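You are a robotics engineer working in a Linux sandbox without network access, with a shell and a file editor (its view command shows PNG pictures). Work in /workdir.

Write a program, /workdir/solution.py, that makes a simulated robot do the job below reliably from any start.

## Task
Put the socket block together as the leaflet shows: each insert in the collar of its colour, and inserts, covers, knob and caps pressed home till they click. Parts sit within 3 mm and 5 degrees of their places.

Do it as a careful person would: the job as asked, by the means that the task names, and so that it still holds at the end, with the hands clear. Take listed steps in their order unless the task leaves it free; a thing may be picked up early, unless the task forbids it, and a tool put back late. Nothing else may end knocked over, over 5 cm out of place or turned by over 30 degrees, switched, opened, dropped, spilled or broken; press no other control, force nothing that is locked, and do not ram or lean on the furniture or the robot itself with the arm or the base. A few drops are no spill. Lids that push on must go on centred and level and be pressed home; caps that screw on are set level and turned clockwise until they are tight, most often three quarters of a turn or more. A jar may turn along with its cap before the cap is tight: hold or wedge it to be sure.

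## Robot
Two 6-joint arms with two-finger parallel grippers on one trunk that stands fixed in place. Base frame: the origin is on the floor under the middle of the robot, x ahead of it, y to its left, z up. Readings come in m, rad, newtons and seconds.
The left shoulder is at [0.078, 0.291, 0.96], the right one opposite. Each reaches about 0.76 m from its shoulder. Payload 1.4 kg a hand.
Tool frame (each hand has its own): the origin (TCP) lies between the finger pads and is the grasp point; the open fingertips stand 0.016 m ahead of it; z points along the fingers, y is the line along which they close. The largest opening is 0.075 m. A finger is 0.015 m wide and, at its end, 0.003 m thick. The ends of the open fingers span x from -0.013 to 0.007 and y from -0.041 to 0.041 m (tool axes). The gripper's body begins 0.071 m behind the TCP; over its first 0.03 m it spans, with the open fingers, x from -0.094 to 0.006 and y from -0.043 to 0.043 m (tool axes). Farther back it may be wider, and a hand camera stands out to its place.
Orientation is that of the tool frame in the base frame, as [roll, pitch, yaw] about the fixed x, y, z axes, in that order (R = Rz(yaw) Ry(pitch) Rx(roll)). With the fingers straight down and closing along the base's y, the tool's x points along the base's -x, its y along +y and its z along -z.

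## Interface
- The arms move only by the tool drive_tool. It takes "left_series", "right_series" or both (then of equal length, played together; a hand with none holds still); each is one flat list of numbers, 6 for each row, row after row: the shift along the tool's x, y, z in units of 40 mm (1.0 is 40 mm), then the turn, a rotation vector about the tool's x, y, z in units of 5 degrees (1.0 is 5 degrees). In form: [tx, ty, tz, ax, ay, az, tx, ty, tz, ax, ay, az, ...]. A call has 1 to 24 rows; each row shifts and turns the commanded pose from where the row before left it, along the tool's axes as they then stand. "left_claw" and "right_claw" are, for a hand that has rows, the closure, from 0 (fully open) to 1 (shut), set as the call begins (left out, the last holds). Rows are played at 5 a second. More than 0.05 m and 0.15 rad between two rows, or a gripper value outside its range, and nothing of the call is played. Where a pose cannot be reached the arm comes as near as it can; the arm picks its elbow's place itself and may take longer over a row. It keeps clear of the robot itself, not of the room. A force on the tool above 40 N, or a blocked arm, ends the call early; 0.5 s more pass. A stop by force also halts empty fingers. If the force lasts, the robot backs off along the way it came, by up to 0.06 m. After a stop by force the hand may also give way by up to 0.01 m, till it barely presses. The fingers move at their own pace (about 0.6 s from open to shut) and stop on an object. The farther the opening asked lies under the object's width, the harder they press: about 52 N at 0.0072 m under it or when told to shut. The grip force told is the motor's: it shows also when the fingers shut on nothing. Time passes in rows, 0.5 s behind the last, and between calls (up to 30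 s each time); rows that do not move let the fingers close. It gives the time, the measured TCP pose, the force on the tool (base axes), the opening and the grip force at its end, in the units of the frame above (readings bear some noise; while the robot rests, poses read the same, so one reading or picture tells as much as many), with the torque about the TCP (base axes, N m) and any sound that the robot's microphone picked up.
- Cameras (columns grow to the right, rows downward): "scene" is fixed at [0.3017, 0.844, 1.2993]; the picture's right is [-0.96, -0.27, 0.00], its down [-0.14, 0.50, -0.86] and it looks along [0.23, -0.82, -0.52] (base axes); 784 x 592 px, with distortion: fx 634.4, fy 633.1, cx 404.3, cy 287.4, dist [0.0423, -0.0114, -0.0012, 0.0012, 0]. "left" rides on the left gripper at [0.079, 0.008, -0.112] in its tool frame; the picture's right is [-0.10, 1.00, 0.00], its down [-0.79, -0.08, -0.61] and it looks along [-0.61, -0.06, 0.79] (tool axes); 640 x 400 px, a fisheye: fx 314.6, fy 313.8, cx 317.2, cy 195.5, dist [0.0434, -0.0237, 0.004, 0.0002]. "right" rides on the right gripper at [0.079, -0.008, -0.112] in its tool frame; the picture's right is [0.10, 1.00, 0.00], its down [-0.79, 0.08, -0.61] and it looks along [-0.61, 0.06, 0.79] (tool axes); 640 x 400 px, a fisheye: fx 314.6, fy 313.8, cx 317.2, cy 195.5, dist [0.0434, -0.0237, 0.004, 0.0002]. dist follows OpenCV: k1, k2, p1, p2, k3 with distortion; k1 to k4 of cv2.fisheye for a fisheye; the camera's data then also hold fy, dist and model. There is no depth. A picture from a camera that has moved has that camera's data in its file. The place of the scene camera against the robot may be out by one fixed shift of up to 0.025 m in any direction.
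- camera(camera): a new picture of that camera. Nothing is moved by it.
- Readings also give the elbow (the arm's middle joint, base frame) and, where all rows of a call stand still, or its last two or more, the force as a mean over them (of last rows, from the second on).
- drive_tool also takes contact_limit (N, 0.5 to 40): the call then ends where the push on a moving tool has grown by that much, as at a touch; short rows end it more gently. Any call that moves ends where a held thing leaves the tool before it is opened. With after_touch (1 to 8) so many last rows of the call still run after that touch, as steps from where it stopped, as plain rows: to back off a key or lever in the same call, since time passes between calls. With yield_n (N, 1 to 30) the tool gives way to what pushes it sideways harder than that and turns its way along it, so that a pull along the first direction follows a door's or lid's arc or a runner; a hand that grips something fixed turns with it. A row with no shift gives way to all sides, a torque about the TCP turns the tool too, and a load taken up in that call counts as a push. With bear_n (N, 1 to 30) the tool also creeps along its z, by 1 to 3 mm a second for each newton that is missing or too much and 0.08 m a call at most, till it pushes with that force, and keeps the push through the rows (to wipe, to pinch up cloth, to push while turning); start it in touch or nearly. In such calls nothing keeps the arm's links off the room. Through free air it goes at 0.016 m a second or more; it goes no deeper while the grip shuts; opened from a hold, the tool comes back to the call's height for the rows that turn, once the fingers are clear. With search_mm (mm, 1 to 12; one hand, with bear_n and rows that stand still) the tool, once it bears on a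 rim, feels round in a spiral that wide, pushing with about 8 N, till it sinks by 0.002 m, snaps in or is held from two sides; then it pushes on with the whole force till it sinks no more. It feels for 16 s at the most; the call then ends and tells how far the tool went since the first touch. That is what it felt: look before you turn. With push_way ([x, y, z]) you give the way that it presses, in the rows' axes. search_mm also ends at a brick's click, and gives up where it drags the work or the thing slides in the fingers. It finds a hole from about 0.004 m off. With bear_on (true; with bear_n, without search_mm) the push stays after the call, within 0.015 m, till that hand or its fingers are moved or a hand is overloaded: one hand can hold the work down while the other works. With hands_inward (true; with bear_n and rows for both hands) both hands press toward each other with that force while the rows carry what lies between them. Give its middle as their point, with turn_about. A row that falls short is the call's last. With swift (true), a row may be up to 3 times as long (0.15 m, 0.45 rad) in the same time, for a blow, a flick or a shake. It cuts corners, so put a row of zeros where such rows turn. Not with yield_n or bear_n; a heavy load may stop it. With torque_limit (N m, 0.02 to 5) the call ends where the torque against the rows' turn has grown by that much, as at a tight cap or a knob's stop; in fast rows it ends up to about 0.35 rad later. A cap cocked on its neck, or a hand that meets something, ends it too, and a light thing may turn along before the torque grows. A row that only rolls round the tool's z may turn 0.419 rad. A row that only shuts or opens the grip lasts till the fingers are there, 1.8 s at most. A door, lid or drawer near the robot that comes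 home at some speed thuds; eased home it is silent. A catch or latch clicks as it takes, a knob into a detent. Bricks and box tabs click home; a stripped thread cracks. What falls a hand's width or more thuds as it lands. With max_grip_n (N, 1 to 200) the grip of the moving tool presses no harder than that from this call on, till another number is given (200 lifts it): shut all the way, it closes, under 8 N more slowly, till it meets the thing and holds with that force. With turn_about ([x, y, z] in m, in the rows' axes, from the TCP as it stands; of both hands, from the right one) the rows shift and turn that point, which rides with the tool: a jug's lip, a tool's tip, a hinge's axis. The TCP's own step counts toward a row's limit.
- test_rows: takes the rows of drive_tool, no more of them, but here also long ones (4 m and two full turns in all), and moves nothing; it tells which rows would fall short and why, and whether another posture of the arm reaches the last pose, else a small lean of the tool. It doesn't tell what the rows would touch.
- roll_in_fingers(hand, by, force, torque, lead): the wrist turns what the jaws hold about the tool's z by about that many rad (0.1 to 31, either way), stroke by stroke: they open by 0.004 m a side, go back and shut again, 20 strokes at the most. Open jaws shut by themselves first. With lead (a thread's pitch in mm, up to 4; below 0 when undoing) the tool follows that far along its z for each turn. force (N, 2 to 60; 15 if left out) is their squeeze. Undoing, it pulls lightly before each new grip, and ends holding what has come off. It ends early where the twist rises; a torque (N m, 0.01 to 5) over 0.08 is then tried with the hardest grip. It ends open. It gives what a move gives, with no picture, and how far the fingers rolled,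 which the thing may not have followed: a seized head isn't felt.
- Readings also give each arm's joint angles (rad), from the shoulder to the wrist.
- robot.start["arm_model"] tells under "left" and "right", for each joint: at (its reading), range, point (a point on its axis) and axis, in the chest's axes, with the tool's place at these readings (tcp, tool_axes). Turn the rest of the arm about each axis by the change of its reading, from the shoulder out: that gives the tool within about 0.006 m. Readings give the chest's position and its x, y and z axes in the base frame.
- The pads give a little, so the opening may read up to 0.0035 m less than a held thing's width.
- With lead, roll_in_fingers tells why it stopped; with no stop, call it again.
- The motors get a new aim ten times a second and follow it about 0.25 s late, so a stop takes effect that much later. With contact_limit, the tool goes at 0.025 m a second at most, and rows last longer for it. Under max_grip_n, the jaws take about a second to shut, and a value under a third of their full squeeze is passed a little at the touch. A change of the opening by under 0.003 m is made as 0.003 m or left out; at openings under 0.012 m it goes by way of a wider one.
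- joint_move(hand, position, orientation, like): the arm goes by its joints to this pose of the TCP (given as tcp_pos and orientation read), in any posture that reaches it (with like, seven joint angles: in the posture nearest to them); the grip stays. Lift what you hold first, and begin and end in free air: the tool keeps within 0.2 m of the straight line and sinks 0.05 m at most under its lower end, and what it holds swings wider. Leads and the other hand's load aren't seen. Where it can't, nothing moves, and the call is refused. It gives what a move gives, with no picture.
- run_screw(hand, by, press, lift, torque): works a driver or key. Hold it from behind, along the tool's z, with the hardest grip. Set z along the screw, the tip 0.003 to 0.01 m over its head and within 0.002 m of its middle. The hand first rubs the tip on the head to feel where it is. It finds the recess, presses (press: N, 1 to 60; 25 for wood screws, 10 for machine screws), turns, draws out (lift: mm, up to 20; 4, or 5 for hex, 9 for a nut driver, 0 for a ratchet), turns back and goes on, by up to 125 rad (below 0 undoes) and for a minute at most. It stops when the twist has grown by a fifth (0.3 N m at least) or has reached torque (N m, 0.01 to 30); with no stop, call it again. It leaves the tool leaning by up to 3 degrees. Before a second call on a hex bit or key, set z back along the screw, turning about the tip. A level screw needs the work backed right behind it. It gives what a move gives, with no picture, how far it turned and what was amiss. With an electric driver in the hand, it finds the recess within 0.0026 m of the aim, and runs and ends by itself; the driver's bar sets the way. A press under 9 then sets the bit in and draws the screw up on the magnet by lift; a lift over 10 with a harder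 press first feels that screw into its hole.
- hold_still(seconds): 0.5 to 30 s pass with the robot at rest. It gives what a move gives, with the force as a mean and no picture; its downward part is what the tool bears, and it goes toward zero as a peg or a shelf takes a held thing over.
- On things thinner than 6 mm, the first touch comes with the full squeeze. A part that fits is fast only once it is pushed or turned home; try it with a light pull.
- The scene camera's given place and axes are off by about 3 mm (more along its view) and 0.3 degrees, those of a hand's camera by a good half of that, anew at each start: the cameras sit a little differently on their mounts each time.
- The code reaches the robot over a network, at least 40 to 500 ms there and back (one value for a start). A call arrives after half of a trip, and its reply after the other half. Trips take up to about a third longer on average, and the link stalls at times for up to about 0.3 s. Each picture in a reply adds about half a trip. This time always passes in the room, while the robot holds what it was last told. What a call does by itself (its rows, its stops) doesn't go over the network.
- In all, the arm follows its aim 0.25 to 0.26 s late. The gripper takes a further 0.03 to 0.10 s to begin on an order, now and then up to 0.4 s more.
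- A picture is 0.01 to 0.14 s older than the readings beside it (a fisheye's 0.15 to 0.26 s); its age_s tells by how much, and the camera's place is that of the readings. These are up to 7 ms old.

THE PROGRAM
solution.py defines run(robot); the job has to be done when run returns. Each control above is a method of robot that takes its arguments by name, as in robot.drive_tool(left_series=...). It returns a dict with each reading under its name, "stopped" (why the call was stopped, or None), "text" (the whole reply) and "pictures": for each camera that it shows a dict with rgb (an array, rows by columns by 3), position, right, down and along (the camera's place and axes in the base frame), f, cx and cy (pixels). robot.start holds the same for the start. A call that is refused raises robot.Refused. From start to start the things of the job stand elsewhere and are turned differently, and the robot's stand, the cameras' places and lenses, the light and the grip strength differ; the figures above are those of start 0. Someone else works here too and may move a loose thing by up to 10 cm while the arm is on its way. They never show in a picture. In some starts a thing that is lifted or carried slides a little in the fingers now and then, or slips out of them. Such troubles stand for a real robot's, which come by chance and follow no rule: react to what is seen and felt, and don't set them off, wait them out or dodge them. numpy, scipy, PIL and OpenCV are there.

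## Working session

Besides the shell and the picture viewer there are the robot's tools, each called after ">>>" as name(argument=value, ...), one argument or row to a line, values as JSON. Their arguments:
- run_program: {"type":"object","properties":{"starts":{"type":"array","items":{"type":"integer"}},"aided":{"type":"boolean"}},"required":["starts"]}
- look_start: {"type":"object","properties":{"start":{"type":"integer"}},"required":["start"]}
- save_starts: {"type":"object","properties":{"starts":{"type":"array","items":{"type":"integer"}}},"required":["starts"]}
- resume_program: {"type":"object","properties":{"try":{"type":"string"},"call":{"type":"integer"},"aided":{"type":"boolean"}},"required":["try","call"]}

Start 0 reads:
t: 0.0
left_tcp_pos: [0.2904, 0.1651, 0.9865]
left_orientation: [-3.133, 0.006, -3.141]
left_contact_force: [-0.4, 0.0, -0.2]
left_ft_torque: [0.03, -0.04, 0.0]
left_grip_width: 0.075
left_grip_force: 0.0
left_joint angles: [0.454, 0.119, 0.0, 1.672, 1.342, 1.566, 0.454]
left_elbow: [0.106, 0.2771, 1.222]
right_tcp_pos: [0.2845, -0.4289, 0.9828]
right_orientation: [-3.131, -0.001, 3.138]
right_contact_force: [-0.6, -0.2, 0.0]
right_ft_torque: [-0.04, -0.04, 0.0]
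right_grip_width: 0.075
right_grip_force: 0.1
right_joint angles: [-0.443, 0.094, 0.0, 1.716, 1.328, 1.581, -0.438]
right_elbow: [0.1009, -0.3188, 1.223]
chest position: [-0.0, -0.0, 0.96]
chest axes: [[1.0, 0.0004, 0.0], [-0.0004, 1.0, 0.0], [0.0, 0.0, 1.0]]
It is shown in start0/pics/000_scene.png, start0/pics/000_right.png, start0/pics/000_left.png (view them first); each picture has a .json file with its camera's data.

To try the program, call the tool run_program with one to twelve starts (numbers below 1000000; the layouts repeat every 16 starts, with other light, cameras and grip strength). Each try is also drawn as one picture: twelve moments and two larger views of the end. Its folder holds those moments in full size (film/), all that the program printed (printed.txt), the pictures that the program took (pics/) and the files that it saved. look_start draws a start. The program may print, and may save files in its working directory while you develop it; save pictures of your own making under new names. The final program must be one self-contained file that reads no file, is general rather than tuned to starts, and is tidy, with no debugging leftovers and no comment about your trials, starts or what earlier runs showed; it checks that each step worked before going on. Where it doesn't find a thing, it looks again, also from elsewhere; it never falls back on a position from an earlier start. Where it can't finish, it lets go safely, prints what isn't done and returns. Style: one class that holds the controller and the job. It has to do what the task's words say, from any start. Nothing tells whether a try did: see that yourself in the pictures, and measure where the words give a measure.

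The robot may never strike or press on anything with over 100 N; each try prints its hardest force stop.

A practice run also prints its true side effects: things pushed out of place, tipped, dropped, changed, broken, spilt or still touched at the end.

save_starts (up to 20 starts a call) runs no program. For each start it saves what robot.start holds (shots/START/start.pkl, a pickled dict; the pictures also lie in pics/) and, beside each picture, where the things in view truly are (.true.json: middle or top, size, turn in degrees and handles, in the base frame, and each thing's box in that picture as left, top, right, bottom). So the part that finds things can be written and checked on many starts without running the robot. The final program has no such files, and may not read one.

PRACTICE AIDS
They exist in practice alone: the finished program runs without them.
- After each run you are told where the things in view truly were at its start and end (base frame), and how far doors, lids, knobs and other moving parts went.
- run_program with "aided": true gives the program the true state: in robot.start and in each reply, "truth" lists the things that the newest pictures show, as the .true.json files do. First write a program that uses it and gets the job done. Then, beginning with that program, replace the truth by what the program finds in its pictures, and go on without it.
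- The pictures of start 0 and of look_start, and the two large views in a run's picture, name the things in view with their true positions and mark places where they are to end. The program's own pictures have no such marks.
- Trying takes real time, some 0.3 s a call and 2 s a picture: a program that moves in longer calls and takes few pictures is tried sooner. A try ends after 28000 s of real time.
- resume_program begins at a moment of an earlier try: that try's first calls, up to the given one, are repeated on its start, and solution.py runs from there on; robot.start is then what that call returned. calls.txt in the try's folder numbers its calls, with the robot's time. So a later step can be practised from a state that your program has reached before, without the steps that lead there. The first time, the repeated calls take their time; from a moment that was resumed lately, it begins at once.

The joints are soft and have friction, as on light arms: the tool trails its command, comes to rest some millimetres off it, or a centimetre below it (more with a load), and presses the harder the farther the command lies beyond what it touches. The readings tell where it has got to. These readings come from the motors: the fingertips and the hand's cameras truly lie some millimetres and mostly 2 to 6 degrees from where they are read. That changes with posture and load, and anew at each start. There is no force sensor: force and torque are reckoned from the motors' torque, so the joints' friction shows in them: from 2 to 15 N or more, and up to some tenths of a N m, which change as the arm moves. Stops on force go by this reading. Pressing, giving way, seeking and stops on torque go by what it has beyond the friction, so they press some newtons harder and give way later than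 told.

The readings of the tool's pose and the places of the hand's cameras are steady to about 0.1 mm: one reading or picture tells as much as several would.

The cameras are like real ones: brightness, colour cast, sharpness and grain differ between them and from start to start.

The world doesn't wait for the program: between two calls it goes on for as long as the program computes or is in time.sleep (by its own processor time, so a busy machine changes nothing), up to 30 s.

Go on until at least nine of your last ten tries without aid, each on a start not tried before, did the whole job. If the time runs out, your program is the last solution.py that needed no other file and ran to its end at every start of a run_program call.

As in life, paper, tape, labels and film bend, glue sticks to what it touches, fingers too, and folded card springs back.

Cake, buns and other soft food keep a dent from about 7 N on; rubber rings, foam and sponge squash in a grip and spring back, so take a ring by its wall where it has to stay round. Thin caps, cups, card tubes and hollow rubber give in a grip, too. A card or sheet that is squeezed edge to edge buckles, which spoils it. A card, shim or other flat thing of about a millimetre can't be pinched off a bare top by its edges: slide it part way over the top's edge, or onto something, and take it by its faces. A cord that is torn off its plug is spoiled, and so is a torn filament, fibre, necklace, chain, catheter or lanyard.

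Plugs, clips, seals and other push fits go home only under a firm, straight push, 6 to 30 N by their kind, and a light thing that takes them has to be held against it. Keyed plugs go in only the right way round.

```bash
cd /workdir; ls -laR . | head -50; nproc; free -g; python3 -c "import cv2, scipy, numpy; print(cv2.__version__, scipy.__version__, numpy.__version__)"; pip list 2>/dev/null
```

```text
.:
total 16
drwxr-xr-x  4 agent agent 4096 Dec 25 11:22 .
drwxr-xr-x 22 root  root  4096 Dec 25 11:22 ..
drwxr-xr-x  2 agent agent 4096 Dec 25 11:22 pics
drwxr-xr-x  3 agent agent 4096 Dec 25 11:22 start0

./pics:
total 8
drwxr-xr-x 2 agent agent 4096 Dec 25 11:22 .
drwxr-xr-x 4 agent agent 4096 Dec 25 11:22 ..

./start0:
total 12
drwxr-xr-x 3 agent agent 4096 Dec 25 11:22 .
drwxr-xr-x 4 agent agent 4096 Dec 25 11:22 ..
drwxr-xr-x 2 agent agent 4096 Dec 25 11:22 pics

./start0/pics:
total 1288
drwxr-xr-x 2 agent agent   4096 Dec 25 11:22 .
drwxr-xr-x 3 agent agent   4096 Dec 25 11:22 ..
-rw-r--r-- 1 agent agent    273 Jan  1  1970 000_left.json
-rw-r--r-- 1 agent agent 322909 Jan  1  1970 000_left.png
-rw-r--r-- 1 agent agent    273 Jan  1  1970 000_right.json
-rw-r--r-- 1 agent agent 321252 Jan  1  1970 000_right.png
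-rw-r--r-- 1 agent agent    277 Jan  1  1970 000_scene.json
-rw-r--r-- 1 agent agent 649346 Jan  1  1970 000_scene.png
2
               total        used        free      shared  buff/cache   available
Mem:               3           0           3           0           0           3
Swap:              0           0           0
4.12.0 1.16.1 2.3.5
```

View /workdir/start0/pics/000_scene.png

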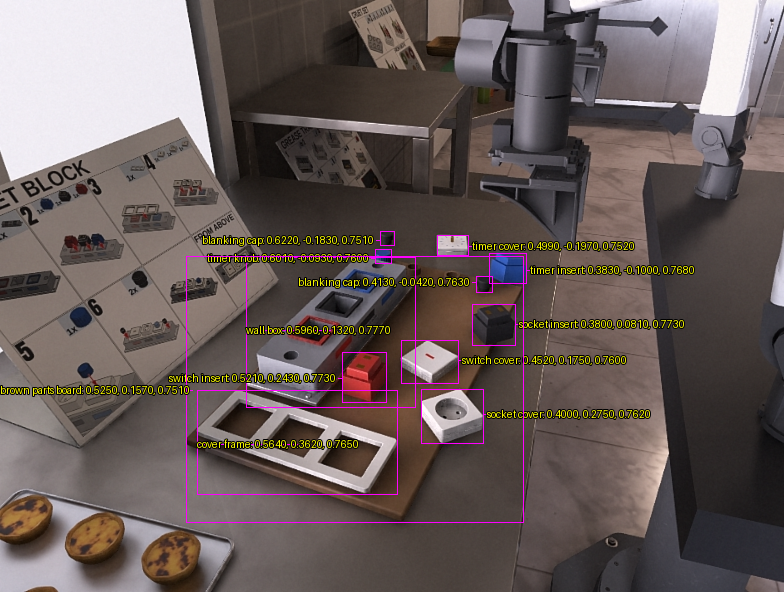

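View /workdir/start0/pics/000_right.png

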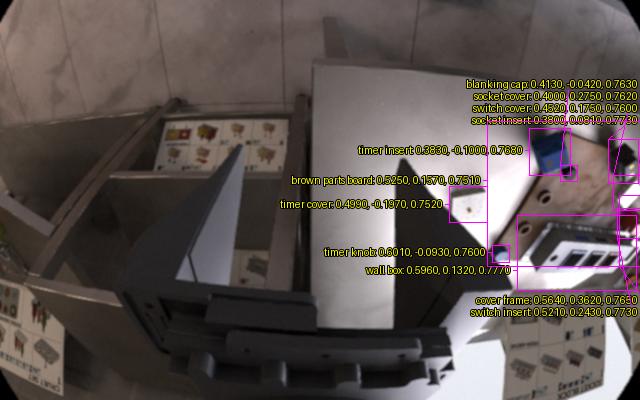

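View /workdir/start0/pics/000_left.png

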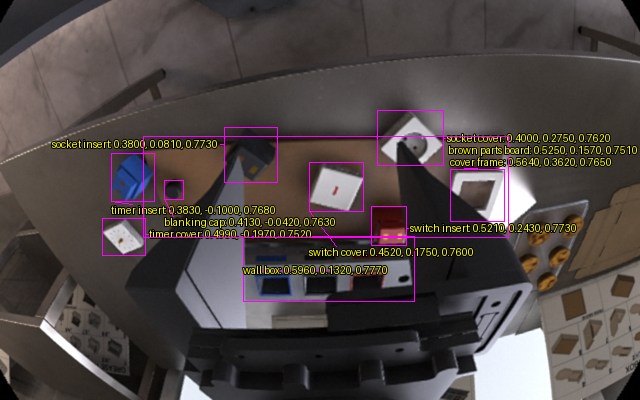

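>>> save_starts(
  starts=[0,1,2,3,4,5,6,7,8,9,10,11,12,13,14,15],
)

```text
shots/0: start.pkl, pics/000_scene.true.json, pics/000_right.true.json, pics/000_left.true.json
shots/1: start.pkl, pics/000_scene.true.json, pics/000_right.true.json, pics/000_left.true.json
shots/2: start.pkl, pics/000_scene.true.json, pics/000_right.true.json, pics/000_left.true.json
shots/3: start.pkl, pics/000_scene.true.json, pics/000_right.true.json, pics/000_left.true.json
shots/4: start.pkl, pics/000_scene.true.json, pics/000_right.true.json, pics/000_left.true.json
shots/5: start.pkl, pics/000_scene.true.json, pics/000_right.true.json, pics/000_left.true.json
shots/6: start.pkl, pics/000_scene.true.json, pics/000_right.true.json, pics/000_left.true.json
shots/7: start.pkl, pics/000_scene.true.json, pics/000_right.true.json, pics/000_left.true.json
shots/8: start.pkl, pics/000_scene.true.json, pics/000_right.true.json, pics/000_left.true.json
shots/9: start.pkl, pics/000_scene.true.json, pics/000_right.true.json, pics/000_left.true.json
shots/10: start.pkl, pics/000_scene.true.json, pics/000_right.true.json, pics/000_left.true.json
shots/11: start.pkl, pics/000_scene.true.json, pics/000_right.true.json, pics/000_left.true.json
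shots/12: start.pkl, pics/000_scene.true.json, pics/000_right.true.json, pics/000_left.true.json
shots/13: start.pkl, pics/000_scene.true.json, pics/000_right.true.json, pics/000_left.true.json
shots/14: start.pkl, pics/000_scene.true.json, pics/000_right.true.json, pics/000_left.true.json
shots/15: start.pkl, pics/000_scene.true.json, pics/000_right.true.json, pics/000_left.true.json
```

```bash
cd /workdir; cat start0/pics/*.json; ls -R shots | head -40; python3 -V; python3 -c "
import pkgutil
print([m.name for m in pkgutil.iter_modules() if not m.name.startswith('_')])"; which gcc g++ cc
```

```text
{"position": [0.2099, 0.1743, 1.0987], "right": [0.098, 0.9952, -0.0088], "down": [0.7833, -0.0717, 0.6175], "along": [0.614, -0.0675, -0.7865], "f": 314.6, "cx": 317.2, "cy": 195.5, "fy": 313.8, "dist": [0.0434, -0.0237, 0.004, 0.0002], "model": "fisheye", "age_s": 0.215}{"position": [0.2054, -0.4354, 1.095], "right": [-0.0934, 0.9956, -0.0113], "down": [0.7879, 0.0809, 0.6105], "along": [0.6086, 0.0481, -0.792], "f": 314.6, "cx": 317.2, "cy": 195.5, "fy": 313.8, "dist": [0.0434, -0.0237, 0.004, 0.0002], "model": "fisheye", "age_s": 0.246}{"position": [0.3017, 0.844, 1.2993], "right": [-0.9623, -0.2718, 0.0], "down": [-0.1406, 0.4978, -0.8558], "along": [0.2326, -0.8236, -0.5173], "f": 634.4, "cx": 404.3, "cy": 287.4, "fy": 633.1, "dist": [0.0423, -0.0114, -0.0012, 0.0012, 0], "model": "radial", "age_s": 0.103}shots:
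0
1
10
11
12
13
14
15
2
3
4
5
6
7
8
9

shots/0:
pics
start.pkl

shots/0/pics:
000_left.json
000_left.png
000_left.true.json
000_right.json
000_right.png
000_right.true.json
000_scene.json
000_scene.png
000_scene.true.json

shots/1:
pics
start.pkl

shots/1/pics:
000_left.json
000_left.png
Python 3.13.15
['cv2', 'robot_link', 'abc', 'antigravity', 'argparse', 'ast', 'asyncio', 'base64', 'bdb', 'bisect', 'bz2', 'cProfile', 'calendar', 'cmd', 'code', 'codecs', 'codeop', 'collections', 'colorsys', 'compileall', 'concurrent', 'configparser', 'contextlib', 'contextvars', 'copy', 'copyreg', 'csv', 'ctypes', 'curses', 'dataclasses', 'datetime', 'dbm', 'decimal', 'difflib', 'dis', 'doctest', 'email', 'encodings', 'ensurepip', 'enum', 'filecmp', 'fileinput', 'fnmatch', 'fractions', 'ftplib', 'functools', 'genericpath', 'getopt', 'getpass', 'gettext', 'glob', 'graphlib', 'gzip', 'hashlib', 'heapq', 'hmac', 'html', 'http', 'idlelib', 'imaplib', 'importlib', 'inspect', 'io', 'ipaddress', 'json', 'keyword', 'linecache', 'locale', 'logging', 'lzma', 'mailbox', 'mimetypes', 'modulefinder', 'multiprocessing', 'netrc', 'ntpath', 'nturl2path', 'numbers', 'opcode', 'operator', 'optparse', 'os', 'pathlib', 'pdb', 'pickle', 'pickletools', 'pkgutil', 'platform', 'plistlib', 'poplib', 'posixpath', 'pprint', 'profile', 'pstats', 'pty', 'py_compile', 'pyclbr', 'pydoc', 'pydoc_data', 'queue', 'quopri', 'random', 're', 'reprlib', 'rlcompleter', 'runpy', 'sched', 'secrets', 'selectors', 'shelve', 'shlex', 'shutil', 'signal', 'site', 'smtplib', 'socket', 'socketserver', 'sqlite3', 'sre_compile', 'sre_constants', 'sre_parse', 'ssl', 'stat', 'statistics', 'string', 'stringprep', 'struct', 'subprocess', 'symtable', 'sysconfig', 'tabnanny', 'tarfile', 'tempfile', 'test', 'textwrap', 'this', 'threading', 'timeit',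 'tkinter', 'token', 'tokenize', 'tomllib', 'trace', 'traceback', 'tracemalloc', 'tty', 'turtle', 'turtledemo', 'types', 'typing', 'unittest', 'urllib', 'uuid', 'venv', 'warnings', 'wave', 'weakref', 'webbrowser', 'wsgiref', 'xml', 'xmlrpc', 'zipapp', 'zipfile', 'zipimport', 'zoneinfo', 'array', 'binascii', 'cmath', 'fcntl', 'grp', 'math', 'mmap', 'pyexpat', 'readline', 'resource', 'select', 'syslog', 'termios', 'unicodedata', 'xxlimited', 'xxlimited_35', 'xxsubtype', 'zlib', 'OpenGL', 'PIL', 'absl', 'etils', 'fsspec', 'glfw', 'importlib_resources', 'mujoco', 'numpy', 'scipy', 'typing_extensions', 'zipp']which: no gcc in (/usr/local/sbin:/usr/local/bin:/usr/sbin:/usr/bin:/sbin:/bin)
which: no g++ in (/usr/local/sbin:/usr/local/bin:/usr/sbin:/usr/bin:/sbin:/bin)
which: no cc in (/usr/local/sbin:/usr/local/bin:/usr/sbin:/usr/bin:/sbin:/bin)
```

```bash
cd /workdir; cat shots/0/pics/000_scene.true.json; echo; python3 -c "
import pickle
d=pickle.load(open('shots/0/start.pkl','rb'))
for k,v in d.items():
    if k!='pictures': print(k, ':', v)
for k,v in d['pictures'].items(): print(k, {a:(b if a!='rgb' else b.shape) for a,b in v.items()})
"
mkdir -p v; python3 -c "
import cv2, numpy as np
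for g in range(4):
    ims=[cv2.imread(f'shots/{i}/pics/000_scene.png') for i in range(4*g,4*g+4)]
    print([i.shape for i in ims])
    ims=[cv2.resize(i,(784,592)) for i in ims]
    cv2.imwrite(f'v/scenes{g}.png', np.vstack([np.hstack(ims[:2]),np.hstack(ims[2:])]))
"
```

```text
{"time_s": 0.0, "things": [{"name": "wall box", "centre": [0.596, 0.132, 0.777], "size": [0.32, 0.104, 0.051], "yaw": -98.0, "tilt": 0, "foot_top_z": [0.752, 0.803], "box": [246, 257, 415, 407]}, {"name": "cover frame", "centre": [0.564, 0.362, 0.765], "size": [0.222, 0.08, 0.007], "yaw": -8.0, "tilt": 0, "foot_top_z": [0.762, 0.769], "box": [197, 390, 397, 494]}, {"name": "switch insert", "centre": [0.521, 0.243, 0.773], "size": [0.046, 0.04, 0.043], "yaw": -98.0, "tilt": 0, "foot_top_z": [0.752, 0.795], "box": [342, 352, 386, 402]}, {"name": "socket insert", "centre": [0.38, 0.081, 0.773], "size": [0.046, 0.04, 0.043], "yaw": 39.0, "tilt": 0, "foot_top_z": [0.752, 0.795], "box": [472, 304, 515, 345]}, {"name": "timer insert", "centre": [0.383, -0.1, 0.768], "size": [0.046, 0.04, 0.043], "yaw": -52.0, "tilt": 15, "foot_top_z": [0.739, 0.797], "box": [489, 253, 526, 283]}, {"name": "switch cover", "centre": [0.452, 0.175, 0.76], "size": [0.056, 0.056, 0.016], "yaw": 153.0, "tilt": 0, "foot_top_z": [0.752, 0.768], "box": [401, 340, 458, 383]}, {"name": "socket cover", "centre": [0.4, 0.275, 0.762], "size": [0.056, 0.056, 0.021], "yaw": -139.0, "tilt": 0, "foot_top_z": [0.752, 0.773], "box": [421, 389, 483, 443]}, {"name": "timer cover", "centre": [0.499, -0.197, 0.752], "size": [0.056, 0.056, 0.024], "yaw": -166.0, "tilt": 0, "foot_top_z": [0.74, 0.764], "box": [437, 235, 468, 255]}, {"name": "timer knob", "centre": [0.601, -0.093, 0.76], "size": [0.028, 0.028, 0.017], "yaw": -136.0, "tilt": 0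, "foot_top_z": [0.752, 0.769], "box": [375, 249, 391, 263]}, {"name": "blanking cap", "centre": [0.622, -0.183, 0.751], "size": [0.024, 0.024, 0.022], "yaw": -112.0, "tilt": 0, "foot_top_z": [0.74, 0.762], "box": [380, 231, 394, 245]}, {"name": "blanking cap", "centre": [0.413, -0.042, 0.763], "size": [0.024, 0.024, 0.022], "yaw": 59.0, "tilt": 0, "foot_top_z": [0.752, 0.774], "box": [476, 276, 492, 292]}, {"name": "brown parts board", "centre": [0.525, 0.157, 0.751], "size": [0.5, 0.28, 0.023], "yaw": -98.0, "tilt": 0, "foot_top_z": [0.74, 0.763], "box": [186, 256, 523, 522]}]}
stopped : None
text : t: 0.0
left_tcp_pos: [0.2904, 0.1651, 0.9865]
left_orientation: [-3.133, 0.006, -3.141]
left_contact_force: [-0.4, 0.0, -0.2]
left_ft_torque: [0.03, -0.04, 0.0]
left_grip_width: 0.075
left_grip_force: 0.0
left_joint angles: [0.454, 0.119, 0.0, 1.672, 1.342, 1.566, 0.454]
left_elbow: [0.106, 0.2771, 1.222]
right_tcp_pos: [0.2845, -0.4289, 0.9828]
right_orientation: [-3.131, -0.001, 3.138]
right_contact_force: [-0.6, -0.2, 0.0]
right_ft_torque: [-0.04, -0.04, 0.0]
right_grip_width: 0.075
right_grip_force: 0.1
right_joint angles: [-0.443, 0.094, 0.0, 1.716, 1.328, 1.581, -0.438]
right_elbow: [0.1009, -0.3188, 1.223]
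chest position: [-0.0, -0.0, 0.96]
chest axes: [[1.0, 0.0004, 0.0], [-0.0004, 1.0, 0.0], [0.0, 0.0, 1.0]]
t : 0.0
left_tcp_pos : [0.2904, 0.1651, 0.9865]
left_orientation : [-3.133, 0.006, -3.141]
left_contact_force : [-0.4, 0.0, -0.2]
left_ft_torque : [0.03, -0.04, 0.0]
left_grip_width : 0.075
left_grip_force : 0.0
left_joint angles : [0.454, 0.119, 0.0, 1.672, 1.342, 1.566, 0.454]
left_elbow : [0.106, 0.2771, 1.222]
right_tcp_pos : [0.2845, -0.4289, 0.9828]
right_orientation : [-3.131, -0.001, 3.138]
right_contact_force : [-0.6, -0.2, 0.0]
right_ft_torque : [-0.04, -0.04, 0.0]
right_grip_width : 0.075
right_grip_force : 0.1
right_joint angles : [-0.443, 0.094, 0.0, 1.716, 1.328, 1.581, -0.438]
right_elbow : [0.1009, -0.3188, 1.223]
chest position : [-0.0, -0.0, 0.96]
chest axes : [[1.0, 0.0004, 0.0], [-0.0004, 1.0, 0.0], [0.0, 0.0, 1.0]]
arm_model : {'left': {'at': [0.45431, 0.11938, 0.0, 1.67203, 1.34129, 1.56539, 0.45344], 'range': [[-2.58309, 3.01942], [-1.53589, 2.05949], [0.0, 0.0], [0.03491, 3.05433], [-1.53589, 1.53589], [0.03491, 3.10669], [-2.05949, 2.05949]], 'point': [[0.06, 0.3, -0.0409], [0.078, 0.2912, 0.0], [0.078, 0.2912, 0.0], [0.1062, 0.2774, 0.2621], [0.3328, 0.1667, 0.2671], [0.3689, 0.1491, 0.1934], [0.3336, 0.1662, 0.1578]], 'axis': [[0.0, 0.0, -1.0], [0.4388, 0.8986, 0.0], [0.0, 0.0, 0.0], [0.4388, 0.8986, 0.0], [0.4388, 0.8986, 0.0], [0.8985, -0.4388, 0.009], [-0.0057, 0.0088, 0.9999]], 'slides': [False, False, False, False, False, False, False], 'tcp': [0.2904, 0.165, 0.0265], 'tool_axes': [[-1.0, 0.0008, -0.0057], [0.0008, 1.0, -0.0088], [0.0057, -0.0088, -0.9999]]}, 'right': {'at': [-0.44279, 0.09442, 0.0, 1.71618, 1.32767, 1.58092, -0.43843], 'range': [[-2.58309, 3.01942], [-1.53589, 2.05949], [0.0, 0.0], [0.03491, 3.05433], [-1.53589, 1.53589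], [0.03491, 3.10669], [-2.05949, 2.05949]], 'point': [[0.06, -0.3, -0.0409], [0.0781, -0.3085, 0.0], [0.0781, -0.3085, 0.0], [0.1006, -0.3192, 0.2628], [0.3285, -0.4273, 0.2629], [0.3644, -0.4443, 0.189], [0.3287, -0.4278, 0.1536]], 'axis': [[0.0, 0.0, 1.0], [0.4284, 0.9036, 0.0], [0.0, 0.0, 0.0], [0.4284, 0.9036, 0.0], [0.4284, 0.9036, 0.0], [-0.9036, 0.4284, -0.0033], [-0.0014, -0.0106, -0.9999]], 'slides': [False, False, False, False, False, False, False], 'tcp': [0.2845, -0.429, 0.0227], 'tool_axes': [[-1.0, 0.0044, 0.0013], [0.0044, 0.9999, -0.0106], [-0.0014, -0.0106, -0.9999]]}}
scene {'position': array([0.3017, 0.844 , 1.2993]), 'right': array([-0.9623, -0.2718,  0.    ]), 'down': array([-0.1406,  0.4978, -0.8558]), 'along': array([ 0.2326, -0.8236, -0.5173]), 'f': 634.4, 'cx': 404.3, 'cy': 287.4, 'fy': 633.1, 'dist': array([ 0.0423, -0.0114, -0.0012,  0.0012,  0.    ]), 'model': 'radial', 'age_s': 0.103, 'rgb': (592, 784, 3)}
right {'position': array([ 0.2054, -0.4354,  1.095 ]), 'right': array([-0.0934,  0.9956, -0.0113]), 'down': array([0.7879, 0.0809, 0.6105]), 'along': array([ 0.6086,  0.0481, -0.792 ]), 'f': 314.6, 'cx': 317.2, 'cy': 195.5, 'fy': 313.8, 'dist': array([ 0.0434, -0.0237,  0.004 ,  0.0002]), 'model': 'fisheye', 'age_s': 0.246, 'rgb': (400, 640, 3)}
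left {'position': array([0.2099, 0.1743, 1.0987]), 'right': array([ 0.098 ,  0.9952, -0.0088]), 'down': array([ 0.7833, -0.0717,  0.6175]), 'along': array([ 0.614 , -0.0675, -0.7865]), 'f': 314.6, 'cx': 317.2, 'cy': 195.5, 'fy': 313.8, 'dist': array([ 0.0434, -0.0237,  0.004 ,  0.0002]), 'model': 'fisheye', 'age_s': 0.215, 'rgb': (400, 640, 3)}
[(592, 784, 3), (592, 784, 3), (592, 784, 3), (592, 784, 3)]
[(592, 784, 3), (592, 784, 3), (592, 784, 3), (592, 784, 3)]
[(592, 784, 3), (592, 784, 3), (592, 784, 3), (592, 784, 3)]
[(592, 784, 3), (592, 784, 3), (592, 784, 3), (592, 784, 3)]
```

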